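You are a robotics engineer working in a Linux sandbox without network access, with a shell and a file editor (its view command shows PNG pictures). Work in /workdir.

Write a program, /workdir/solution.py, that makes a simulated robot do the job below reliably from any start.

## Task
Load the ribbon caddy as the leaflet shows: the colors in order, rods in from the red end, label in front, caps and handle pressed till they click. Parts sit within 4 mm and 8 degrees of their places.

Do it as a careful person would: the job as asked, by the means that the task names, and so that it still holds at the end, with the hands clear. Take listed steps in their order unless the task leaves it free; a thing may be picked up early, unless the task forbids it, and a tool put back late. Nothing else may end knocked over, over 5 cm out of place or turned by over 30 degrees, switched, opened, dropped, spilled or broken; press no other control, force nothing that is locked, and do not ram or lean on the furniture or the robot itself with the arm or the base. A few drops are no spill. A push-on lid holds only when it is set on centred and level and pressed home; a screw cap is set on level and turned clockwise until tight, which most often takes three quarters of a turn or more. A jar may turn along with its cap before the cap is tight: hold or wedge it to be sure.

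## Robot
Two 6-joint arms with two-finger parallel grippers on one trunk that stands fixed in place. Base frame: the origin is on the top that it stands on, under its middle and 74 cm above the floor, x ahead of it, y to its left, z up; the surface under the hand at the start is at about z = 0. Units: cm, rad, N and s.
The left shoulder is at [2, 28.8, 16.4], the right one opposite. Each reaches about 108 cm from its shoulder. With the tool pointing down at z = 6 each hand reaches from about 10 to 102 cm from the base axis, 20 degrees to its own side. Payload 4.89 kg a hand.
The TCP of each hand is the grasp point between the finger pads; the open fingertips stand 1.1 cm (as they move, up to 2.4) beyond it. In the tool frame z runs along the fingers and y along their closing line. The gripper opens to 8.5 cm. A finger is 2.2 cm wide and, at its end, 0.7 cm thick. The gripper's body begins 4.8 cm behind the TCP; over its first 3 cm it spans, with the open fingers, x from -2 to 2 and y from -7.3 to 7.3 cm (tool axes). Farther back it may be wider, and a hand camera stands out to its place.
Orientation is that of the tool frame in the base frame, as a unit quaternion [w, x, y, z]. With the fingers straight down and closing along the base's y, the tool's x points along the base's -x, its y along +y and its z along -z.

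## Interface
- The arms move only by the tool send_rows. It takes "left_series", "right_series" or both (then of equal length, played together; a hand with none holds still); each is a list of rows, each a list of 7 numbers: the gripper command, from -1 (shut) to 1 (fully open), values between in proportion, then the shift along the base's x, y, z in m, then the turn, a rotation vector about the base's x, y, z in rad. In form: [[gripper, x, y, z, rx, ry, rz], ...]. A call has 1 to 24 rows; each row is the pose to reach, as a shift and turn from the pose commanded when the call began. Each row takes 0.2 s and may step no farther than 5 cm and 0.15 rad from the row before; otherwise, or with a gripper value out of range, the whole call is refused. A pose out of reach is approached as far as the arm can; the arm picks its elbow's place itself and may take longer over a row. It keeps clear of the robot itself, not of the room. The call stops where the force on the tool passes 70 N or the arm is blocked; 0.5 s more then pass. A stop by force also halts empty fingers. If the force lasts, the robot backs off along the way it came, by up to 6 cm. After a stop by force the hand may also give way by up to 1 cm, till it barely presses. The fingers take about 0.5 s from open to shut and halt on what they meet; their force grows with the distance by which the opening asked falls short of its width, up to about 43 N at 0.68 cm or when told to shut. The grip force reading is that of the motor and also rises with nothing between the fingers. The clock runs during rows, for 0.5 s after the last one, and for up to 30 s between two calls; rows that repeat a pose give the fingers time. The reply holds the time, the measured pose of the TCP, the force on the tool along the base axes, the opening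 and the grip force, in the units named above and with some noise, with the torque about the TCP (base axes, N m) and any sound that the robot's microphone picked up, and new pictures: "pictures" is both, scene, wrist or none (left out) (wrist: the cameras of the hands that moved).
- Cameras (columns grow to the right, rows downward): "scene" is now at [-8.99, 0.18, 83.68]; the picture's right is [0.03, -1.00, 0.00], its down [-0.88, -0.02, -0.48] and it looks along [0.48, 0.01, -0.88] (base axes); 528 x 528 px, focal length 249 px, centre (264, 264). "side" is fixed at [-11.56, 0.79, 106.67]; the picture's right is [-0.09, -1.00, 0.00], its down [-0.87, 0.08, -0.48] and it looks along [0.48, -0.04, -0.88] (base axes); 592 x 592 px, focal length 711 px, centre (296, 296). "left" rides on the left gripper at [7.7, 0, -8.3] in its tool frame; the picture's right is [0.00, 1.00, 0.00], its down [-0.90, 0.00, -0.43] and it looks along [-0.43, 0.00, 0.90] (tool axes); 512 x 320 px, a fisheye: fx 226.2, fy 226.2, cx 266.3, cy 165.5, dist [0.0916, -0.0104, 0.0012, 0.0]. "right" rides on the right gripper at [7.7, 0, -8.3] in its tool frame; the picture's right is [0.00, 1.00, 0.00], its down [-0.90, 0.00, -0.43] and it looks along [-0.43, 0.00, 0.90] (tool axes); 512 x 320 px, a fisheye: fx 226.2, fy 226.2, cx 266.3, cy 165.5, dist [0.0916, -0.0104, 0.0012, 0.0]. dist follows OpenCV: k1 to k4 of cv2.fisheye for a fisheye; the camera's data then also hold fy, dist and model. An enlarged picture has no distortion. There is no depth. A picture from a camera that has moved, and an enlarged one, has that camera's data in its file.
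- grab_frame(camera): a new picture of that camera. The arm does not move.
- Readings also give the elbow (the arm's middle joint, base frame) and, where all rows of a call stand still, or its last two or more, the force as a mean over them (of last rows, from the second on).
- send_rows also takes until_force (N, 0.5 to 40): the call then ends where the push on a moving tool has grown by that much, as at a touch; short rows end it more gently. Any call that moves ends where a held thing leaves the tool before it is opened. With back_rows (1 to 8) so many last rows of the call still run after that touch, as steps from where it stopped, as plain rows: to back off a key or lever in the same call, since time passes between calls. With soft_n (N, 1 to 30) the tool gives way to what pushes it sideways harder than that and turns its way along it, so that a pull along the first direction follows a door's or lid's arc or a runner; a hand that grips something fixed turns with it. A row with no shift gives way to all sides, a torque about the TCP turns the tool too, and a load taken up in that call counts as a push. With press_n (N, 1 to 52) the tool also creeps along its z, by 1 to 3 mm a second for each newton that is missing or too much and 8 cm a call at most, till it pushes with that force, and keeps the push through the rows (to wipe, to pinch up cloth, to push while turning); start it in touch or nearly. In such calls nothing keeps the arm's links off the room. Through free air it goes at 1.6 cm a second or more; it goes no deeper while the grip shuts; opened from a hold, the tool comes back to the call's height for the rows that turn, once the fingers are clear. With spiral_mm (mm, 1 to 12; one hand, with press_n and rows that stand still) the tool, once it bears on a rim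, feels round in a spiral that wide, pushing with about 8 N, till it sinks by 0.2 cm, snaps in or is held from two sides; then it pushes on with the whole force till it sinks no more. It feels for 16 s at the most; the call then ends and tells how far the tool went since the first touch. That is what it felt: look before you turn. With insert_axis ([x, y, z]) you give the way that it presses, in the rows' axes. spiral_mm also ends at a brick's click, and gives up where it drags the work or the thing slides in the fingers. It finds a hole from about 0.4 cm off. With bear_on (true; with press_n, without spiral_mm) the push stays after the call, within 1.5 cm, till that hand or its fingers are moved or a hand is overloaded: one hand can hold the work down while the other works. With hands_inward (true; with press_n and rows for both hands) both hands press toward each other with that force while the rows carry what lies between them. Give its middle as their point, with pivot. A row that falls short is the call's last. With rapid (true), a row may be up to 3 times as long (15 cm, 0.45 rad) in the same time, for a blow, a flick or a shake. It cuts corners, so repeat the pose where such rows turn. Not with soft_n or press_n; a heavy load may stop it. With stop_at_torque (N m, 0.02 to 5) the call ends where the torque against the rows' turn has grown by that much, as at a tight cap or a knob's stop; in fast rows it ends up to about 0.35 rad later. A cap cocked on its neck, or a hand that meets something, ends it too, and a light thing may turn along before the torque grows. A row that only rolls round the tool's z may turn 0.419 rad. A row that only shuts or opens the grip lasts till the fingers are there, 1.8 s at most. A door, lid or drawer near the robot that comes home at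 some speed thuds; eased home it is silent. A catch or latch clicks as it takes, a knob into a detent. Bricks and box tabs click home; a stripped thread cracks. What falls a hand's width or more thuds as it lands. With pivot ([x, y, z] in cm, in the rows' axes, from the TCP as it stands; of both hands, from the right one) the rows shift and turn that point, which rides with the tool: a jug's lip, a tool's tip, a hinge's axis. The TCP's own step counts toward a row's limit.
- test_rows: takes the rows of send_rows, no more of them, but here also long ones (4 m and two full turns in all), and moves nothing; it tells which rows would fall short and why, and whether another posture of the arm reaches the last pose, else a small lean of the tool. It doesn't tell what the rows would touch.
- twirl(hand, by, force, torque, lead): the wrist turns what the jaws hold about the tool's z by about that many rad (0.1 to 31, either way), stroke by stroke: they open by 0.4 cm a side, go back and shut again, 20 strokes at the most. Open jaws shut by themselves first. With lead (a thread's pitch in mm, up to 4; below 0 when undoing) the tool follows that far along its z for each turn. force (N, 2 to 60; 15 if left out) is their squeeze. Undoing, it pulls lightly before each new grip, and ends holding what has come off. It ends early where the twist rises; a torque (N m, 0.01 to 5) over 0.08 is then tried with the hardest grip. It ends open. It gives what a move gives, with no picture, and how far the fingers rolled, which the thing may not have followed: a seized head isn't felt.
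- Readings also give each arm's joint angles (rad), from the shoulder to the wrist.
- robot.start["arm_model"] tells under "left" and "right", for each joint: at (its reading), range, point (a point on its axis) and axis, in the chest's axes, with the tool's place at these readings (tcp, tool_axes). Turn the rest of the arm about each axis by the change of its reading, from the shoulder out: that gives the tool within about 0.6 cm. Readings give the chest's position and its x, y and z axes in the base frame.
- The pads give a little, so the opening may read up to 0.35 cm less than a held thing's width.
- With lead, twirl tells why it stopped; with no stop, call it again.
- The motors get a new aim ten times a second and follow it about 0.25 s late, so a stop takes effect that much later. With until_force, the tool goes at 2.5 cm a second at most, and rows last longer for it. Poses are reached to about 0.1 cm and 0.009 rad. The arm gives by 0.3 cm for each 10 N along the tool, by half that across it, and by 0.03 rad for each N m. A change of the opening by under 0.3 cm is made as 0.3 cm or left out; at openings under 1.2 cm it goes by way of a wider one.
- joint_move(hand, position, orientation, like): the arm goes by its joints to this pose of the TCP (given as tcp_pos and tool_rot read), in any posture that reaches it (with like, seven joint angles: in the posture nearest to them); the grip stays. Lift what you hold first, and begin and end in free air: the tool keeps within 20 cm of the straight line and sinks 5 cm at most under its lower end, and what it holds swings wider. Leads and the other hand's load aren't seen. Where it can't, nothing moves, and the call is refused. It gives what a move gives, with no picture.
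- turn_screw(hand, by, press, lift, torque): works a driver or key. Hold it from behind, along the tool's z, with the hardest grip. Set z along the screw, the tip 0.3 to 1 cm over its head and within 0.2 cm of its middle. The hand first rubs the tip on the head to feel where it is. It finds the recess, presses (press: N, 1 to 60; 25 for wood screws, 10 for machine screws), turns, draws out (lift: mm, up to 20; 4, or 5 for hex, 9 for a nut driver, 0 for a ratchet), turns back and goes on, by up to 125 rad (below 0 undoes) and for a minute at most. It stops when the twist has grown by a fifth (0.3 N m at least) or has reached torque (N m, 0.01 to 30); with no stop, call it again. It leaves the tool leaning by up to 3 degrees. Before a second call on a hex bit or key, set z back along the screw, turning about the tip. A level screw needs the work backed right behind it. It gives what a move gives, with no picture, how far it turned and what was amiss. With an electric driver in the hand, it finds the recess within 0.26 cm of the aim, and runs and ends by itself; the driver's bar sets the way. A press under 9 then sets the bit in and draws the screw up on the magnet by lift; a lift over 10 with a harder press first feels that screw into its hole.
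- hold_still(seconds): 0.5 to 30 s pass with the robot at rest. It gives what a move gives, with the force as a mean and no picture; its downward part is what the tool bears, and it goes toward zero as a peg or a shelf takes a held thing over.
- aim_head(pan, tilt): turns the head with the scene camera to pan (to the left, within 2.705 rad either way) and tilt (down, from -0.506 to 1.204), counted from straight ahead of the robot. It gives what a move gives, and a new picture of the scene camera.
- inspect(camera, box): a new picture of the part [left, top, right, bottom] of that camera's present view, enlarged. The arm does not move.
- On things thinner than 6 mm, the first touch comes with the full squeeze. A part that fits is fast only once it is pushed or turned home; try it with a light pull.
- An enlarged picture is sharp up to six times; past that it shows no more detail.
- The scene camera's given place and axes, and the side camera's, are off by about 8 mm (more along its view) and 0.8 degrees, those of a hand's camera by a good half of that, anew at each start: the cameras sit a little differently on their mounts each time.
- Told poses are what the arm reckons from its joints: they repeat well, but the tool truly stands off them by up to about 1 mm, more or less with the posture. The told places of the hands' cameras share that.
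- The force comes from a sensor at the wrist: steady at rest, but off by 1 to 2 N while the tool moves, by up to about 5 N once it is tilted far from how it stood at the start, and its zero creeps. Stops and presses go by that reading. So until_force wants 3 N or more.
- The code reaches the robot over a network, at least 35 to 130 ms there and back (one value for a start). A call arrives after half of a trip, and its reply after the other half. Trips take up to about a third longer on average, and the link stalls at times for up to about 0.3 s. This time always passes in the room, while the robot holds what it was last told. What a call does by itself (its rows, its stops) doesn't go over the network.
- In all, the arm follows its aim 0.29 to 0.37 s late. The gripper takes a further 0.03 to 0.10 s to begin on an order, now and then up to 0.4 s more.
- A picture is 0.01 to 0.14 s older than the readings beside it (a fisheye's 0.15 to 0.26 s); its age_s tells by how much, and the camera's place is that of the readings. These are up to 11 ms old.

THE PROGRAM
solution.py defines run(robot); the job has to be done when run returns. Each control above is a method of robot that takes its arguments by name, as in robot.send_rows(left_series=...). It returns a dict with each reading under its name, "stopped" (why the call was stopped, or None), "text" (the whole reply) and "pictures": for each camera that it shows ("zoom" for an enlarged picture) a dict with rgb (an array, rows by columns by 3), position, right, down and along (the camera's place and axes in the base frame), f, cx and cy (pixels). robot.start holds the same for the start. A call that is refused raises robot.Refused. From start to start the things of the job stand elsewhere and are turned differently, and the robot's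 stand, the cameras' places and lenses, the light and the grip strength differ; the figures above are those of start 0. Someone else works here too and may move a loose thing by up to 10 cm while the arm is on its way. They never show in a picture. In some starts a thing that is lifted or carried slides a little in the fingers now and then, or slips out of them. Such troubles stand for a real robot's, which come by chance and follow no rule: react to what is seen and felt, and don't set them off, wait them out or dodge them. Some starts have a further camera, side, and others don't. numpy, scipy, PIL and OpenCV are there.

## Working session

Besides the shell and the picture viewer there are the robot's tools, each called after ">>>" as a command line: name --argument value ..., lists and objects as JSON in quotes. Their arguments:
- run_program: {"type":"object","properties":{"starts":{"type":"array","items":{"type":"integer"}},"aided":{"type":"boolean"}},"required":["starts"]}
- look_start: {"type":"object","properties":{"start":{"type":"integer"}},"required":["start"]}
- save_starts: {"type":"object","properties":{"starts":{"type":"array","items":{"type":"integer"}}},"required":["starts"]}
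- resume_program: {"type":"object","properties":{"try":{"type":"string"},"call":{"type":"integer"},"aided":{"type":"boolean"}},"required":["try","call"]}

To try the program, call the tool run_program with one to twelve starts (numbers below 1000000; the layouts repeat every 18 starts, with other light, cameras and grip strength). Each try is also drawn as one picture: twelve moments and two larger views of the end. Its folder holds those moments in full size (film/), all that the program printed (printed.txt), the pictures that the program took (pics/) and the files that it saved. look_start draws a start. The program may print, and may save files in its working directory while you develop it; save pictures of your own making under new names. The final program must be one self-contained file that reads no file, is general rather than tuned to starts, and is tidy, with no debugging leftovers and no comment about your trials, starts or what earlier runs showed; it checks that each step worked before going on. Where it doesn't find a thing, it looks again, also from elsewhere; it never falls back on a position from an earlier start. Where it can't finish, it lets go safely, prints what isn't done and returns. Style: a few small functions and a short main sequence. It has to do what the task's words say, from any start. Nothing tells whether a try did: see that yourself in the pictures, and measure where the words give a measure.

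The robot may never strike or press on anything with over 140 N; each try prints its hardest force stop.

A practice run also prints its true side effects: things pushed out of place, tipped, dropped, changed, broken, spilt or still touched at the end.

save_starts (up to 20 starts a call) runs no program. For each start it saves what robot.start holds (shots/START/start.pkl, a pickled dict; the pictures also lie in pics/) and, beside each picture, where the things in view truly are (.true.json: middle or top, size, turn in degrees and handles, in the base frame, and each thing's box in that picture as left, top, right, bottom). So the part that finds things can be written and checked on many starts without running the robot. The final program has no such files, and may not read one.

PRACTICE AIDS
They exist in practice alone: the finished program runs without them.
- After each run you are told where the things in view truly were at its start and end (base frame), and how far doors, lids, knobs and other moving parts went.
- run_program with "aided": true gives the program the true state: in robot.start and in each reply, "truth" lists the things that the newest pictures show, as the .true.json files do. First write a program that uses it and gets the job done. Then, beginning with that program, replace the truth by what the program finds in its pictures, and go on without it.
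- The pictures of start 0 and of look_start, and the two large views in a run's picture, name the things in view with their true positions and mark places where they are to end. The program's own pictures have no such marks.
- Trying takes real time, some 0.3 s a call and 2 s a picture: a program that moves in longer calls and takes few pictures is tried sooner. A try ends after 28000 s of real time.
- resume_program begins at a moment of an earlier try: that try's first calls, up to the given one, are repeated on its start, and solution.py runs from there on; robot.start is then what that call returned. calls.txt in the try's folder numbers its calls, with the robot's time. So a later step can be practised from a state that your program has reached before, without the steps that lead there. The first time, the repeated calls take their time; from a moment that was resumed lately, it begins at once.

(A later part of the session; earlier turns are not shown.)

>>> resume_program --try "017_start0" --call 406

```text
start 0: the program ran to its end; ended at 562 s after 28 calls; force stops 0; side effects: rc caddy is still touched; rc rod0 is still touched; picture: runs/020_start0/film.png
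truly, at the start (base frame, cm): purple satin reel middle [28.0, -19.7, 1.7], turned -90.0 degrees; blue satin reel middle [29.0, 15.3, 1.7], turned 73.0 degrees; green satin reel middle [30.9, -34.4, 1.7], turned 121.0 degrees; yellow satin reel middle [37.0, 13.8, 1.7], turned -90.0 degrees; black satin reel middle [39.3, -22.6, 1.7], turned 45.0 degrees; white satin reel middle [14.7, 28.5, 1.7], turned 116.0 degrees; pink satin reel middle [40.7, -31.3, 1.7], turned -138.0 degrees; red satin reel middle [36.6, 30.7, 1.4], turned -134.0 degrees; orange satin reel middle [25.4, -26.2, 1.7], turned -87.0 degrees; brown satin reel middle [43.3, 22.6, 1.4], turned -171.0 degrees; red headed rod middle [18.6, -2.9, 2.4], turned -180.0 degrees; red headed rod middle [15.0, -2.9, 2.4], turned -180.0 degrees; caddy label middle [18.0, -20.2, 2.8], turned -90.0 degrees; white rod cap middle [18.0, 12.3, 1.6], turned -90.0 degrees; white rod cap middle [17.0, 17.0, 1.6], turned 149.0 degrees; caddy handle middle [39.7, -2.7, 1.5], turned -90.0 degrees
truly, at the end (base frame, cm): purple satin reel middle [33.4, 4.2, 4.6], turned 0.0 degrees; blue satin reel middle [33.4, 0.8, 4.6], turned 0.0 degrees; green satin reel middle [33.4, -2.5, 4.6], turned 180.0 degrees; yellow satin reel middle [33.4, -5.8, 4.6], turned 180.0 degrees; black satin reel middle [33.4, -9.1, 4.6], turned 0.0 degrees; white satin reel middle [25.8, 4.2, 4.6], turned 0.0 degrees; pink satin reel middle [25.8, 0.8, 4.6], turned 180.0 degrees; red satin reel middle [25.8, -2.5, 4.6], turned 180.0 degrees; orange satin reel middle [25.8, -5.8, 4.6], turned 0.0 degrees; brown satin reel middle [25.8, -9.1, 4.6], turned 180.0 degrees; red headed rod middle [33.3, -4.9, 4.5], turned 178.0 degrees; red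 headed rod middle [15.0, -2.9, 2.4], turned -180.0 degrees; caddy label middle [18.0, -20.2, 2.8], turned -90.0 degrees; white rod cap middle [18.0, 12.3, 1.6], turned -90.0 degrees; white rod cap middle [17.0, 17.0, 1.6], turned 149.0 degrees; caddy handle middle [39.7, -2.7, 1.5], turned -90.0 degrees
0 0 back [ 0.3 -8.7  0.3] head [0.2 0.2 0.2] rot [ 0. -0. -0.] L -0.1 
0 0.25 back [-0.   -9.14  0.22] head [ 0.11  8.56 -0.3 ] rot [ 0.27  0.01 -0.03] L -0.11 IN
0 0.5 back [-0.5  -8.57 -0.28] head [ 0.3   8.43 -0.98] rot [ 0.55  0.   -0.  ] L -0.11 IN
0 0.75 back [-0.1  -8.72 -1.04] head [-0.39  0.24 -1.51] rot [ 0.76  0.01 -0.03] L -0.01 
0 1.0 back [ 0.11 -9.67 -0.85] head [-0.27  0.98 -1.42] rot [ 1.12 -0.02 -0.01] L 0.03 
0 0.6 back [ 0.34 -9.   -0.1 ] head [ 0.1   1.34 -0.7 ] rot [ 0.65  0.   -0.  ] L 0.04 
0 0.3 back [ 0.31 -8.79 -0.14] head [ 0.03  1.52 -0.45] rot [ 0.33  0.01 -0.05] L 0.06 
0 0 back [ 0.54 -9.25  0.64] head [0.09 2.2  0.2 ] rot [ 0.   -0.04 -0.06] L 0.07 
0 -0.25 back [ 0.26 -9.68 -0.  ] head [-0.1   1.   -0.32] rot [-0.3  -0.04  0.05] L 0.1 
0 -0.5 back [-0.57 -8.03  0.57] head [-0.18  2.54  0.36] rot [-0.46 -0.03  0.02] L 0.15 
0 -0.75 back [-0.12 -9.04  0.86] head [0.12 2.42 0.46] rot [-0.88  0.   -0.03] L 0.12 
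0 -1.0 back [ 0.33 -9.25  1.18] head [-0.34  0.74  0.9 ] rot [-0.96  0.02  0.03] L 0.05 
0 -0.6 back [ 0.4  -9.47  1.74] head [-0.01  2.47  0.53] rot [-0.63  0.03 -0.02] L 0.13 
0 -0.3 back [ 0.1  -9.84  0.92] head [0.7  1.01 0.35] rot [-0.2   0.04 -0.05] L 0.13
```

```bash
cd /workdir && wc -l src/*.py dev/*.py && cat build.sh
```

```text
  199 src/a_geometry.py
   83 src/b_parts.py
  163 src/c_vision.py
  195 src/d_hand.py
   77 src/e_parts.py
  160 src/f_bench.py
  127 src/g_taking.py
   70 src/h_reels.py
   56 src/i_rods.py
    9 src/j_caps.py
   34 src/z_main.py
   45 dev/base0.py
   16 dev/cap1.py
   31 dev/fake.py
   38 dev/fitcaddy.py
   39 dev/fitlib.py
   16 dev/gather.py
   58 dev/hooks.py
   37 dev/kin.py
   19 dev/load.py
   15 dev/ortho.py
   16 dev/peek.py
    9 dev/reels.py
    9 dev/rod1.py
    9 dev/viz.py
 1530 total
#!/bin/bash
cd /workdir; cat src/*.py > solution.py
if [ -n "$1" ]; then cat dev/hooks.py "$@" >> solution.py; fi
python3 -c "import ast;ast.parse(open('solution.py').read())"
```

```bash
cd /workdir && cat src/a_geometry.py src/b_parts.py src/c_vision.py
```

```text
"""Loads the ribbon caddy: reels, rods, caps, handle and label, in the leaflet's order.

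Lengths are in cm and poses are 4 x 4 matrices. The caddy's frame has its origin on the table
under the caddy's middle, x toward its back, y toward its white end and z up.
"""
import contextlib
import itertools
import math
from collections import namedtuple

import cv2
import numpy as np
from numpy.linalg import inv, norm
from scipy.optimize import least_squares
from scipy.spatial.distance import cdist
from scipy.spatial.transform import Rotation

X, Y, Z = np.eye(3)
SAME = np.eye(4)


class Trouble(Exception):
    """A step did not go as it should."""


class NoWay(Trouble):
    """A pose can't be reached through free air."""


# ---------------------------------------------------------------- poses

def unit(vector):
    return np.asarray(vector, float) / norm(vector, axis=-1, keepdims=True)


def frame(axes, origin=(0, 0, 0)):
    pose = np.eye(4)
    pose[:3, :3], pose[:3, 3] = axes, origin
    return pose


def shift(vector):
    return frame(np.eye(3), vector)


def turn(axis, degrees):
    return frame(Rotation.from_rotvec(unit(axis) * math.radians(degrees)).as_matrix())


def twist(motion):
    """The pose for a shift and a rotation vector, six numbers in all."""
    return frame(cv2.Rodrigues(np.array(motion[3:], float))[0], motion[:3])


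def rotvec(pose):
    return Rotation.from_matrix(pose[:3, :3]).as_rotvec()


def apply(pose, points):
    return np.asarray(points, float) @ pose[:3, :3].T + pose[:3, 3]


def placed(pose, origin):
    """The same axes at another origin."""
    return frame(pose[:3, :3], origin)


def raised(pose, height):
    return placed(pose, [*pose[:2, 3], max(height, pose[2, 3])])


def apart(a, b):
    return norm(a[:3, 3] - b[:3, 3])


def pointing(z, x, origin=(0, 0, 0)):
    """The pose with this z axis and its x axis as near to x as can be."""
    y = unit(np.cross(z, x))
    return frame(np.column_stack([np.cross(y, unit(z)), y, unit(z)]), origin)


def angle(a, b):
    return math.degrees(math.acos(np.clip(unit(a) @ unit(b), -1, 1)))


# ---------------------------------------------------------------- shapes

Solid = namedtuple("Solid", "pose half round")


def box(x, y, z):
    spans = np.array([x, y, z], float)
    return Solid(shift(spans.mean(1)), np.ptp(spans, axis=1) / 2, False)


def cylinder(radius, z0, z1):
    return Solid(shift([0, 0, (z0 + z1) / 2]), np.array([radius, radius, abs(z1 - z0) / 2]), True)


def moved(solids, pose):
    return [solid._replace(pose=pose @ solid.pose) for solid in solids]


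def skin(solids):
    """Points all over these solids' bounding boxes."""
    clouds = []
    for pose, half, _ in solids:
        marks = [np.linspace(-1, 1, int(min(2.5 + 2 * size, 8))) for size in half]
        grid = np.stack(np.meshgrid(*marks), -1).reshape(-1, 3)
        clouds.append(apply(pose, grid[np.abs(grid).max(1) == 1] * half))
    return np.vstack(clouds)


def clearance(solids, points):
    """Each point's distance from the nearest solid, negative inside one."""
    nearest = np.full(points.shape[:-1], 99.0)
    for pose, half, is_round in solids:
        local = np.abs((points - pose[:3, 3]) @ pose[:3, :3])
        if is_round:
            local[..., 0], local[..., 1] = np.hypot(local[..., 0], local[..., 1]), 0
        excess = local - half
        nearest = np.minimum(nearest, norm(np.maximum(excess, 0), axis=-1) + np.minimum(excess.max(-1), 0))
    return nearest


def gap(solids, points):
    """The least distance between these solids and points, or 3 if it is more."""
    ranges = cdist([solid.pose[:3, 3] for solid in solids], points).min(1)
    return min(3, clearance([solid for solid, to in zip(solids, ranges) if to < norm(solid.half) + 3], points).min())


def hidden(solids, points, eye):
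    """Which points a solid hides from the eye."""
    result = np.zeros(len(points), bool)
    for pose, half, is_round in solids:
        start = (points - pose[:3, 3]) @ pose[:3, :3]
        ray = (eye - points) @ pose[:3, :3] + 1e-9
        ends = np.stack([(side * (half - 0.02) - start) / ray for side in (-1, 1)])
        enter, leave = np.maximum(ends.min(0).max(1), 0), np.minimum(ends.max(0).min(1), 1)
        if is_round:
            nearest = -(start * ray)[:, :2].sum(1) / (ray * ray)[:, :2].sum(1)
            closest = start + np.clip(nearest, enter, leave)[:, None] * ray
            leave[norm(closest[:, :2], axis=1) > half[0] - 0.02] = -1
        result |= enter < leave
    return result


def ring(radius, z):
    turns = np.linspace(0, 2 * np.pi, 97)
    return np.column_stack([radius * np.cos(turns), radius * np.sin(turns), np.full(97, z)])


def prism(profile, y0, y1):
    """The edges of an (x, z) profile drawn out along y."""
    faces = [np.array([(x, y, z) for x, z in [*profile, profile[0]]]) for y in (y0, y1)]
    return faces + [np.array(pair) for pair in zip(faces[0][1:], faces[1][1:])]


def box_edges(x, y, z):
    return prism([(x[0], z[0]), (x[1], z[0]), (x[1], z[1]), (x[0], z[1])], *y)


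def along(paths, pitch):
    """Evenly spread points on these paths, and the paths' directions there."""
    points, tangents = [], []
    for path in paths:
        steps = np.diff(path, axis=0)
        marks = np.r_[0, np.cumsum(norm(steps, axis=1))]
        count = math.ceil(marks[-1] / pitch)
        stations = (np.arange(count) + 0.5) * marks[-1] / count
        points.append(np.column_stack([np.interp(stations, marks, column) for column in path.T]))
        tangents.append(unit(steps)[np.searchsorted(marks, stations) - 1])
    return np.vstack(points), np.vstack(tangents)


class Shape:
    """A thing's solids and the edges that show in a picture of it. Round solids lie on its z axis."""

    def __init__(self, solids, edges, pitch):
        self.solids, self.pitch = solids, pitch
        self.points, self.tangents = along(edges, pitch)
        self.middle = (self.points.min(0) + self.points.max(0)) / 2

    def outline(self, eye):
        """The points and directions of the edges and flanks that are seen from the eye."""
        flanks = []
        for pose, half, is_round in self.solids:
            if is_round and norm(eye[:2]) > 1.2 * half[0]:
                for side in (-1, 1):
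                    bearing = math.atan2(eye[1], eye[0]) + side * math.acos(half[0] / norm(eye[:2]))
                    x, y = half[0] * math.cos(bearing), half[0] * math.sin(bearing)
                    flanks.append(apply(pose, [(x, y, -half[2]), (x, y, half[2])]))
        points, tangents = self.points, self.tangents
        if flanks:
            points, tangents = (np.vstack(pair) for pair in zip((points, tangents), along(flanks, self.pitch)))
        seen = ~hidden(self.solids, points, eye)
        return points[seen], tangents[seen]


# ---------------------------------------------------------------- the kit

MAT_TOP = 0.8
WALL_IN, WALL_OUT, WALL_TOP = 8.85, 9.85, 6.2
POST_TOP, NOTCH_FLOOR = 11.4, 10.0
ROW_X, ROD_Z, POCKET_PITCH = 3.8, 4.62, 3.3
SLOT_X, SLOT_TOP = -7.8, 2.4
HEAD_HALF, ROD_TIP = 0.8, 21.6
ALONG_ROW = turn(X, -90)

# The leaflet's rows, each from the red end to the white one.
BACK_ROW = ("black", "yellow", "green", "blue", "purple")
FRONT_ROW = ("brown", "orange", "red", "pink", "white")


def caddy_shape():
    half = [(7.2, 1.8), (7.2, WALL_TOP), (1.6, WALL_TOP), (1.6, POST_TOP), (0.58, POST_TOP),
            (0.43, POST_TOP - 0.15), (0.43, NOTCH_FLOOR)]
    profile = half + [(-x, z) for x, z in reversed(half)]
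    holder = ((-8.4, -7.2), (-3.4, 3.4), (MAT_TOP, SLOT_TOP))
    solids = [box((-7.2, 7.2), (-WALL_OUT, WALL_OUT), (MAT_TOP, 1.8)), box(*holder)]
    edges = box_edges(*holder)
    edges += [np.array([(SLOT_X + x, y, SLOT_TOP) for y in (-2.85, 2.85)]) for x in (-0.15, 0.15)]
    for side in (-1, 1):
        wall = (side * WALL_IN, side * WALL_OUT)
        solids += [box((-7.2, 7.2), wall, (1.7, WALL_TOP)), box((-1.6, 1.6), wall, (6, NOTCH_FLOOR)),
                   box((0.43, 1.6), wall, (9.8, POST_TOP)), box((-1.6, -0.43), wall, (9.8, POST_TOP)),
                   box((side * 1.6, side * 6), (-8.7, 8.7), (1.7, 3.1))]
        edges += prism(profile, *wall)
        edges += [apply(shift([x, y, ROD_Z]) @ ALONG_ROW, ring(0.47, 0)) for x in (-ROW_X, ROW_X) for y in wall]
    return Shape(solids, edges, 0.4)


def blocks(pitch, *spans):
    return Shape([box(*span) for span in spans], [edge for span in spans for edge in box_edges(*span)], pitch)


CADDY = caddy_shape()
HANDLE = blocks(0.12, ((-0.77, 0.77), (-8.75, 8.75), (-0.65, 0.65)),
                *(((-0.4, 0.4), (8.75 * end, 9.85 * end), (-0.7, 0.7)) for end in (-1, 1)))
CARD, CARD_STAND = ((-0.1, 0.1), (-2.8, 2.8), (-1.7, 1.7)), ((-0.9, 0.9), (-3.4, 3.4), (-2, -0.8))
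LABEL, STANDING_LABEL = blocks(0.12, CARD), blocks(0.15, CARD, CARD_STAND)
REEL = Shape([cylinder(2.5, 0.72, 0.9), cylinder(2.5, -0.9, -0.72), cylinder(2.3, -0.72, 0.72)],
             [ring(radius, z * side) for radius, z in ((0.8, 0.9), (1.25, 0.9), (2.25, 0.9), (2.5, 0.9), (2.5, 0.72))
              for side in (-1, 1)], 0.25)
ROD = Shape([cylinder(1.0, -0.5, HEAD_HALF), cylinder(0.4, HEAD_HALF, ROD_TIP - 0.3)],
            [ring(0.72, -HEAD_HALF), ring(1.0, -0.5), ring(1.0, HEAD_HALF), ring(0.25, ROD_TIP)], 0.15)
ROD_HEAD = Shape(ROD.solids[:1], [ring(0.72, -HEAD_HALF), ring(1.0, -0.5), ring(1.0, HEAD_HALF)], 0.1)
ROD_END = Shape([cylinder(0.39, -4, -0.3)], [ring(0.39, -0.3)], 0.05)
CAP = Shape([cylinder(1.0, -0.8, 0.55)], [ring(1.0, -0.8), ring(0.97, 0.62)], 0.1)
LEAFLET = Shape([box((0.1, 12), (-21, 21), (0, 30))], prism([(0, 0), (0, 30)], -21, 21), 1.0)
WALLS = [box((35, 60), (-150, 150), (0, 150)), box((-100, 60), (65.5, 90), (0, 150))]
MAST = box((-12, 6), (-4, 4), (0, 100))


def fingertip(opening):
    """How far the fingertips stand beyond the TCP."""
    return 1.06 + 5.715 * (math.sqrt(1 - ((opening / 2 - 0.53) / 5.715) ** 2) - 0.759)


def gripper(opening):
    """The hand in the tool frame: pads, fingers, knuckles, body, wrist and camera."""
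    tip, pad = fingertip(opening), opening / 2
    spans = [((-2, 2), (-5.6 - pad * 0.4, 5.6 + pad * 0.4), (-7.8, -4.8)), ((-3.6, 3.6), (-3.9, 3.9), (-17, -7.8)),
             ((-6, 6), (-6, 6), (-31, -17)), ((6, 10.5), (-2, 2), (-12, -7.6))]
    for side in (-1, 1):
        spans += [((-width, width), (side * pad, side * (pad + thickness)), z)
                  for width, thickness, z in ((1.1, 0.7, (tip - 3.75, tip)), (1.1, 1.2, (tip - 4.6, tip - 1.3)),
                                              (1.75, 3.2, (-4.8, tip - 4.5)))]
    return [box(*span) for span in spans]


def pinch(site, lean, width, depth):
    """The tool's pose for gripping at a site whose z is the way in, y the closing line and x the camera's side.

    The hand leans toward its camera by lean degrees, and its pads reach depth beyond the site's origin.
    """
    sine, cosine = math.sin(math.radians(lean)), math.cos(math.radians(lean))
    x = (1.1 - depth * abs(sine)) * np.clip(lean / 45, -1, 1)
    z = fingertip(width) + (1.1 * abs(sine) - depth - x * sine) / cosine
    return site @ turn(Y, -lean) @ shift([-x, 0, -z])


# ---------------------------------------------------------------- seeing

Fit = namedtuple("Fit", "pose quality")


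class View:
    """An undistorted picture, the pose of its camera and the solids known to stand in the way."""

    def __init__(self, rgb, pose, focal, centre, blockers=()):
        self.rgb, self.pose, self.focal, self.centre = rgb, pose, focal, np.array(centre)
        self.blockers = [solid for solid in blockers if clearance([solid], pose[:3, 3]) > 2]
        self.size = np.array(rgb.shape[1::-1])
        self.smooth = cv2.GaussianBlur(np.sqrt(rgb.astype(np.float32) * 255), (0, 0), 0.9)

    def project(self, local):
        """The pixels of points that are given in the camera's frame."""
        return local[..., :2] / np.maximum(local[..., 2:], 0.1) * self.focal + self.centre

    def pixels(self, points):
        return self.project(apply(inv(self.pose), points))

    def ground(self, pixels, height):
        """Where the rays through these pixels meet a level plane."""
        rays = np.insert((pixels - self.centre) / self.focal, 2, 1, axis=-1) @ self.pose[:3, :3].T
        return self.pose[:3, 3] + rays * (height - self.pose[2, 3]) / rays[..., 2:]

    def shows(self, points, margin=3):
        pixels = self.pixels(points)
        inside = ((pixels > margin) & (pixels < self.size - margin)).all(1)
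        return inside & ~hidden(self.blockers, points, self.pose[:3, 3])

    def colour(self, points):
        """The median colour at these points; not a number where too few of them show."""
        pixels = np.round(self.pixels(points[self.shows(points)])).astype(int)
        if len(pixels) < 0.25 * len(points):
            return np.full(3, np.nan)
        return np.median(self.rgb[pixels[:, 1], pixels[:, 0]], axis=0) + 4.0

    def facing(self, plane, half, scale):
        """The picture as a camera would take it that faces this plane squarely, in pixels of scale cm."""
        eye = apply(inv(plane), self.pose[:3, 3])
        count = int(2 * half / scale)
        pose = plane @ frame(np.diag([1, -1, -1]), eye)
        centre = count / 2 + np.array([eye[0], -eye[1]]) / scale
        steps = (np.arange(count) - count / 2) * scale
        grid = np.stack([*np.meshgrid(steps, -steps), np.zeros((count, count))], -1)
        source = self.pixels(apply(plane, grid)).astype(np.float32)
        shrink = self.focal * scale / norm(eye)
        rgb = cv2.GaussianBlur(self.rgb, (0, 0), 0.4 * shrink) if shrink > 1.2 else self.rgb
        rgb = cv2.remap(rgb, source[..., 0], source[..., 1], cv2.INTER_LINEAR, borderMode=cv2.BORDER_REPLICATE)
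        view = View(rgb, pose, eye[2] / scale, centre)
        view.valid = ((source > 0) & (source < self.size - 1)).all(-1)
        return view

    def trace(self, shape, relative):
        """The visible outline of a shape at this pose in the camera's frame: points, pixels and normals."""
        points, tangents = shape.outline(inv(relative)[:3, 3])
        pixels = self.project(apply(relative, points))
        heading = self.project(apply(relative, points + 0.01 * tangents)) - pixels
        keep = ((pixels > 3) & (pixels < self.size - 3)).all(1)
        keep &= norm(heading, axis=1) > 0.001 * self.focal / norm(relative[:3, 3])
        keep &= ~hidden(self.blockers, apply(self.pose @ relative, points), self.pose[:3, 3])
        return points[keep], pixels[keep], unit(heading[keep])[:, ::-1] * (1, -1)

    def edges_near(self, pixels, normals, reach):
        """How far along each normal the likeliest edge lies, and whether there is one."""
        offsets = np.arange(-reach - 1, reach + 1.01, 0.5)
        profile = 0
        for aside in (-2, 0, 2):
            spots = (pixels + aside * normals[:, ::-1] * (1, -1))[:, None] + normals[:, None] * offsets[:, None]
            spots = spots.astype(np.float32)
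            profile += cv2.remap(self.smooth, spots[..., 0], spots[..., 1], cv2.INTER_LINEAR,
                                 borderMode=cv2.BORDER_REPLICATE) / 3
        slope = norm(profile[:, 2:] - profile[:, :-2], axis=2)
        before, here, after, offsets = slope[:, :-2], slope[:, 1:-1], slope[:, 2:], offsets[2:-2]
        peaks = np.where((here > before) & (here >= after) & (here > 2.5), here, 0)
        choice = np.arange(len(pixels)), (np.minimum(peaks, 25) * np.exp(-(offsets / reach) ** 2)).argmax(1)
        bend = np.minimum(before - 2 * here + after, -1e-6)
        return offsets[choice[1]] + np.clip(0.25 * ((before - after) / bend)[choice], -0.5, 0.5), peaks[choice] > 0

    def edge_field(self):
        """Each pixel's edge direction as a doubled angle, of a length that saturates with the contrast."""
        dx, dy = (cv2.Sobel(self.smooth, cv2.CV_32F, *order, scale=1 / 8) for order in ((1, 0), (0, 1)))
        field = np.stack([(dx * dx - dy * dy).sum(2), (2 * dx * dy).sum(2)], -1)
        return field / ((dx * dx + dy * dy).sum(2, keepdims=True) + 12) * self.valid[..., None]


def scan(shape, view, poses, radius, scale, count=1, plane=None):
    """The best matches for a shape that lies like one of these poses, shifted in a plane by up to radius."""
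    plane = shift(poses[0][:3, 3]) if plane is None else plane
    flat = view.facing(plane, radius + 1.2 * norm(shape.points, axis=1).max(), scale)
    field = flat.edge_field()
    reach = int(radius / scale)
    scores = np.full((len(poses), 2 * reach + 1, 2 * reach + 1), -1, np.float32)
    for score, pose in zip(scores, poses):
        _, pixels, normals = flat.trace(shape, inv(flat.pose) @ pose)
        if len(pixels) < 12:
            continue
        spots = np.round(pixels).astype(int)
        low, size = spots.min(0), np.ptp(spots, axis=0) + 1
        stencil = np.zeros((size[1], size[0], 2), np.float32)
        doubled = np.column_stack([normals[:, 0] ** 2 - normals[:, 1] ** 2, 2 * normals.prod(1)])
        np.add.at(stencil, tuple((spots - low).T[::-1]), doubled / (len(spots) + 20))
        padded = np.pad(field, ((reach, reach), (reach, reach), (0, 0)))
        window = padded[low[1]:low[1] + size[1] + 2 * reach, low[0]:low[0] + size[0] + 2 * reach]
        score[:] = cv2.matchTemplate(window, stencil, cv2.TM_CCORR)
    peaks, found = scores.max(0), []
    for _ in range(count):
        row, column = np.unravel_index(peaks.argmax(), peaks.shape)
        offset = plane[:3, :3] @ [(column - reach) * scale, (reach - row) * scale, 0]
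        found.append(Fit(shift(offset) @ poses[scores[:, row, column].argmax()], float(peaks[row, column])))
        cv2.circle(peaks, (int(column), int(row)), int(1.5 / scale), -1, -1)
    return found


def refine(shape, views, relative, spread, reaches):
    """Adjusts the numbers x until the shape, at relative(x, view) from each camera, lies on the pictures' edges.

    Gives x and the share of the outline that found an edge.
    """
    x, spread = np.zeros(len(spread)), np.array(spread, float)
    for reach in reaches:
        matches, wanted = [], 20
        for view in views:
            points, pixels, normals = view.trace(shape, relative(x * spread, view))
            if len(points):
                offsets, found = view.edges_near(pixels, normals, reach)
                matches.append((view, points[found], (pixels + offsets[:, None] * normals)[found], normals[found]))
                wanted += len(points)

        def misses(x):
            return np.concatenate([[]] + [
                ((view.project(apply(relative(x * spread, view), points)) - targets) * normals).sum(1)
                for view, points, targets, normals in matches])

        def cost(x):
            miss = misses(x) / (0.35 * reach)
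            return np.r_[0.7 * np.sign(miss) * np.sqrt(np.log1p(miss ** 2)), x]

        x = least_squares(cost, x, max_nfev=12).x
    return x * spread, np.exp(-(misses(x) / 1.2) ** 2).sum() / wanted


def fit(shape, views, guess, spread, reaches=(6, 4, 3, 2), axes=None):
    """The pose near guess that suits the pictures. Spread tells how free it is along and about the axes."""
    pivot = placed(guess if axes is None else axes, guess[:3, 3])
    rest = inv(pivot) @ guess
    to_camera = {view: inv(view.pose) @ pivot for view in views}
    x, quality = refine(shape, views, lambda x, view: to_camera[view] @ twist(x) @ rest, spread, reaches)
    return Fit(pivot @ twist(x) @ rest, quality)


def best(fits):
    return max(fits, key=lambda one: one.quality)




def locate(shape, view, guess, radius, depth=0.001):
    """Finds a round shape that is seen roughly end on, within radius of the guess's axis."""
    plane = pointing(guess[:3, 2] * apply(inv(guess), view.pose[:3, 3])[2], guess[:3, 0], guess[:3, 3])
    rough = scan(shape, view, [guess], radius, 0.04, plane=plane)[0].pose
    return fit(shape, [view], rough, [0.2, 0.2, depth, 0.001, 0.001, 0.001], (4, 3, 2))
```

```bash
cd /workdir && cat src/d_hand.py src/e_parts.py
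```

```text
# ---------------------------------------------------------------- the robot

DOWN = frame(np.diag([-1, 1, -1]))
FULL_OPENING, WRIST = 8.52, 24.2
JOINT_RADII = np.array([8.5, 8.5, 7, 7])


def attitude(yaw, lean):
    """The tool's axes, turned from straight down by yaw and leaning toward the camera's side."""
    return turn(Z, yaw) @ DOWN @ turn(Y, -lean)


def camera_pose(picture):
    return pointing(picture["along"], picture["right"], picture["position"])


def between(start, end, share):
    """A pose on the way from start to end; the turn never winds the wrist the long way round."""
    first, last = rotvec(start @ DOWN), rotvec(end @ DOWN)
    origin = start[:3, 3] + share * (end[:3, 3] - start[:3, 3])
    return placed(twist([0, 0, 0, *(first + share * (last - first))]) @ DOWN, origin)


def steps(route, stride):
    """The poses along a route, at most stride cm and 0.14 rad apart."""
    poses = []
    for start, end in itertools.pairwise(route):
        turning = norm(rotvec(end @ DOWN) - rotvec(start @ DOWN))
        count = max(1, math.ceil(max(apart(start, end) / stride, turning / 0.14)))
        poses += [between(start, end, (index + 1) / count) for index in range(count)]
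    return poses


class Arm:
    """An arm's chain of joints."""

    def __init__(self, model, chest):
        self.at, self.limits = np.array(model["at"]), np.transpose(model["range"])
        self.points, self.axes = apply(chest, model["point"]), np.array(model["axis"]) @ chest[:3, :3].T
        self.tool = chest @ frame(np.transpose(model["tool_axes"]), model["tcp"])

    def stance(self, angles):
        """The tool's pose and the joints' points and axes at these angles."""
        pose, points, axes = SAME, [], []
        for point, axis, change in zip(self.points, self.axes, angles - self.at):
            points.append(apply(pose, point))
            axes.append(pose[:3, :3] @ axis)
            pose = pose @ twist([*point, *(axis * change)]) @ shift(-point)
        return pose @ self.tool, np.array(points), np.array(axes)

    def cramped(self, pose):
        """Whether this pose of the tool puts the wrist too close to the arm's foot."""
        return norm((apply(pose, -WRIST * Z) - self.points[0])[:2]) < 20

    def sweep(self, angles, poses):
        """Where the elbow and the wrist pass as the tool follows these poses; None if it can't."""
        if any(self.cramped(pose) for pose in poses):
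            return None
        passed = []
        for pose in poses:
            for _ in range(6):
                tool, points, axes = self.stance(angles)
                miss = np.r_[(pose - tool)[:3, 3] / 30, rotvec(pose @ inv(tool))]
                if norm(miss) < 0.01:
                    break
                rates = np.hstack([np.cross(axes, tool[:3, 3] - points) / 30, axes]).T
                angles = np.clip(angles + np.linalg.lstsq(rates, miss, rcond=0.02)[0], *(0.98 * self.limits))
            else:
                return None
            passed.append([points[3] + axes[3] * (axes[3] @ (points[1] - points[3])), *points[3:6]])
        return np.array(passed)


class Camera:
    """One of the robot's cameras, with the correction that its told pose needs."""

    def __init__(self, bench, name):
        self.bench, self.name, self.correction = bench, name, SAME
        self.first = bench.robot.start["pictures"][name]

    def told_pose(self):
        return camera_pose(self.first)

    def look(self, point, span, blockers=()):
        """An enlarged view that takes in span cm around a point."""
        local, lens = apply(inv(self.told_pose() @ self.correction), point), self.first
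        off_axis, aside = math.radians(angle(local, Z)), unit(local[:2] + 1e-9)
        radius = off_axis * (1 + lens["dist"][0] * off_axis ** 2) if "dist" in lens else math.tan(off_axis)
        size = np.array(lens["rgb"].shape[1::-1])
        half = int(np.clip(lens["f"] * math.atan(span / 2 / norm(local)), size[0] / 12, size[1] / 2))
        x, y = np.clip([lens["cx"], lens["cy"]] + lens["f"] * radius * aside, half, size - half).astype(int).tolist()
        reply = self.bench.call("inspect", camera=self.name, box=[x - half, y - half, x + half, y + half])
        picture = reply["pictures"]["zoom"]
        blockers = [solid for hand in self.bench.hands for solid in hand.solids()] + list(blockers)
        return View(picture["rgb"], camera_pose(picture) @ self.correction, picture["f"],
                    (picture["cx"] - 0.5, picture["cy"] - 0.5), blockers)


class Hand(Camera):
    """An arm with its gripper and camera.

    Side is 1 for the left one and -1 for the right one. The hub is a place where the hand can turn freely.
    """

    def __init__(self, bench, name, side):
        super().__init__(bench, name)
        self.side, self.hub, self.width, self.caddy = side, np.array([40, 17 * side, 14]), FULL_OPENING, None
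        self.load, self.grip, self.held_width = None, SAME, 0
        chest = frame(np.transpose(bench.readings["chest axes"]), bench.readings["chest position"])
        self.arm = Arm(bench.readings["arm_model"][name], chest)
        self.mount = inv(self.pose) @ camera_pose(self.first)

    def reading(self, name):
        return self.bench.readings[f"{self.name}_{name}"]

    @property
    def pose(self):
        return frame(Rotation.from_quat(np.roll(self.reading("tool_rot"), -1)).as_matrix(), self.reading("tcp_pos"))

    def told_pose(self):
        return self.pose @ self.mount

    def solids(self):
        return moved(gripper(self.reading("opening")), self.pose)

    def bulk(self, width):
        """Points all over the hand and what it holds, in the tool's frame."""
        return skin(gripper(width) + (moved(self.load.kind.shape.solids, self.grip) if self.load else []))

    def series(self, poses):
        here, turned, rows = self.pose, np.zeros(3), []
        for pose in poses:
            short = rotvec(pose @ inv(here))
            turned = short if norm(short - turned) < np.pi else short - 2 * np.pi * unit(short)
            rows.append([2 * self.width / FULL_OPENING - 1, *((pose - here)[:3, 3] / 100).tolist(), *turned.tolist()])
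        return {f"{self.name}_series": rows}

    def reaches(self, route, solids):
        """Whether the arm can follow a route and keep its joints off these solids and the robot."""
        joints = self.arm.sweep(np.array(self.reading("joint angles")), steps([self.pose, *route], 4))
        if joints is None or (clearance(solids, joints) < JOINT_RADII).any():
            return False
        poses = [between(start, end, share) for start, end in itertools.pairwise([self.pose, *route])
                 for share in (0.33, 0.67, 1)]
        return "fall short" not in self.bench.call("test_rows", **self.series(poses))["text"]

    def move(self, *route, stride=3.5, **options):
        """Follows the route. With until_force it tells whether it ended at a touch."""
        poses = steps([self.pose, *route], stride) + [route[-1]]
        for index in range(0, len(poses), 21):
            reply = self.bench.call("send_rows", **self.series(poses[index:index + 21]), **options)
            if reply["stopped"] and "as much as was asked" in reply["stopped"]:
                return True
            if reply["stopped"]:
                raise Trouble(f"the {self.name} hand was stopped: {reply['stopped']}")
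        if "press_n" not in options and apart(self.pose, route[-1]) > 1:
            raise Trouble(f"the {self.name} hand fell short")
        return False

    def fingers(self, width):
        self.width = width
        self.bench.call("send_rows", **self.series([self.pose]))
        return self.reading("opening")

    def back_off(self, distance):
        self.move(self.pose @ shift(-distance * Z))

    def lift(self, distance):
        self.move(shift(distance * Z) @ self.pose)

    def push(self, goal, force=4):
        """Moves toward a goal until it meets this force; gives the distance that is left."""
        way = unit((goal - self.pose)[:3, 3])
        self.move(goal, stride=0.5, until_force=force)
        return (goal - self.pose)[:3, 3] @ way

    def grasp(self, part, pose, width):
        """Shuts on a part that is this wide and lies at this pose."""
        before = self.width
        if not width - 0.45 < self.fingers(0) < width + 0.4:
            self.fingers(before)
            raise Trouble(f"the {self.name} hand missed the {part.name}")
        self.load, self.grip, self.held_width, part.pose = part, inv(self.pose) @ pose, width, None
        self.grip[1, 3] = 0

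    def release(self, opening):
        self.load.pose, self.load = self.pose @ self.grip, None
        self.fingers(opening)

    def viewpoint(self, point, axes, distance):
        """The tool's pose with these axes from which the camera sees a point clear of the fingers."""
        sight = self.mount[:3, 3] + distance * unit(Z - 0.23 * X)
        return placed(axes, point - axes[:3, :3] @ sight)


# ---------------------------------------------------------------- telling the parts apart

Kind = namedtuple("Kind", "shape rests top span spread identify stands")

# Each ribbon's colour as a share of the white of its reel's hub.
RIBBONS = {"black": (0.38, 0.39, 0.43), "yellow": (1.0, 0.92, 0.44), "green": (0.49, 0.75, 0.55),
           "blue": (0.47, 0.69, 1.0), "purple": (0.65, 0.52, 0.88), "brown": (0.62, 0.5, 0.45),
           "orange": (1.02, 0.67, 0.46), "red": (0.89, 0.4, 0.49), "pink": (1.05, 0.78, 0.92),
           "white": (1.05, 1.07, 1.12)}


def is_pale(colour):
    return colour[2] / colour[0] > 0.72


def is_wood(colour):
    return colour[1] / colour[0] > 0.65 and colour[2] / colour[0] < 0.7


def name_reel(view, pose):
    face = math.copysign(0.9, apply(inv(pose), view.pose[:3, 3])[2])
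    band, hub, bore = (view.colour(apply(pose, ring(radius, face))) for radius in (1.75, 1.03, 0.4))
    misses = {colour: norm(np.log(band / hub / shares)) for colour, shares in RIBBONS.items()}
    colour = min(misses, key=misses.get)
    return misses[colour] < 0.25 and is_pale(hub) and bore[2] < 0.8 * hub[2] and f"{colour} reel"


def name_cap(view, pose):
    top, around = view.colour(apply(pose, ring(0.4, 0.6))), view.colour(apply(placed(SAME, pose[:3, 3]), ring(1.8, 0)))
    return is_pale(top) and top[2] > 1.25 * around[2] and "cap"


def name_rod(view, pose):
    head, shaft = view.colour(apply(pose, ring(0.3, 0))), view.colour(apply(pose, np.linspace(2 * Z, 20 * Z)))
    return head[1] < 0.6 * head[0] and is_wood(shaft) and "rod"


def name_handle(view, pose):
    return all(is_wood(view.colour(apply(pose, np.linspace(0 * Y, end * Y)))) for end in (-9, 9)) and "handle"


def name_label(view, pose):
    return is_pale(view.colour(apply(pose, np.linspace([0, -2.5, 1], [0, 2.5, 1])))) and "label"


def spun(pose, period, pitch):
    return [turn(Z, degrees) @ pose for degrees in np.arange(0, period, pitch)]


REELS = Kind(REEL, [shift(1.7 * Z), *spun(shift(1.5 * Z) @ turn(X, 14), 360, 45)], 2.5, 14,
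             [0.5, 0.5, 0.4, 0.15, 0.15, 0.001], name_reel, [])
CAPS = Kind(CAP, [shift(1.6 * Z)], 2.2, 10, [0.5, 0.5, 0.05, 0.01, 0.01, 0.001], name_cap, [])
RODS = Kind(ROD, spun(shift(2.4 * Z) @ ALONG_ROW @ shift(-10 * Z), 360, 3), 2.4, 30,
            [0.5, 0.1, 0.5, 0.01, 0.03, 0.001], name_rod, [box((-0.9, 0.9), (-0.3, 1.6), (4, 17))])
HANDLES = Kind(HANDLE, spun(shift(1.5 * Z), 180, 3), 2.2, 28, [0.5, 0.5, 0.4, 0.01, 0.01, 0.03], name_handle, [])
LABELS = Kind(LABEL, spun(shift(2.8 * Z), 180, 6), 3.5, 14, [0.5, 0.5, 0.1, 0.01, 0.05, 0.05], name_label,
              [box((-0.9, 0.9), (-3.4, 3.4), (-2, -0.8))])


class Part:
    """A part of the kit. Its pose is None while it is held or lost; place is where to look for it first."""

    def __init__(self, name, kind):
        self.name, self.kind, self.pose, self.place, self.seated = name, kind, None, None, False


def sightings(view, kind, centre, radius, count):
    """The names and poses of the parts of a kind that lie within radius of a point, the clearest first."""
    origin = shift([*centre[:2], 0])
    roughs = scan(kind.shape, view, [origin @ rest for rest in kind.rests], radius, 0.1, count,
                  origin @ shift(kind.top * Z))
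    fits = [fit(kind.shape, [view], rough.pose, kind.spread) for rough in roughs if rough.quality > 0.35]
    fits.sort(key=lambda one: -one.quality)
    named = [(kind.identify(view, one.pose), one.pose) for one in fits if one.quality > 0.45]
    return [(name, pose) for name, pose in named if name]
```

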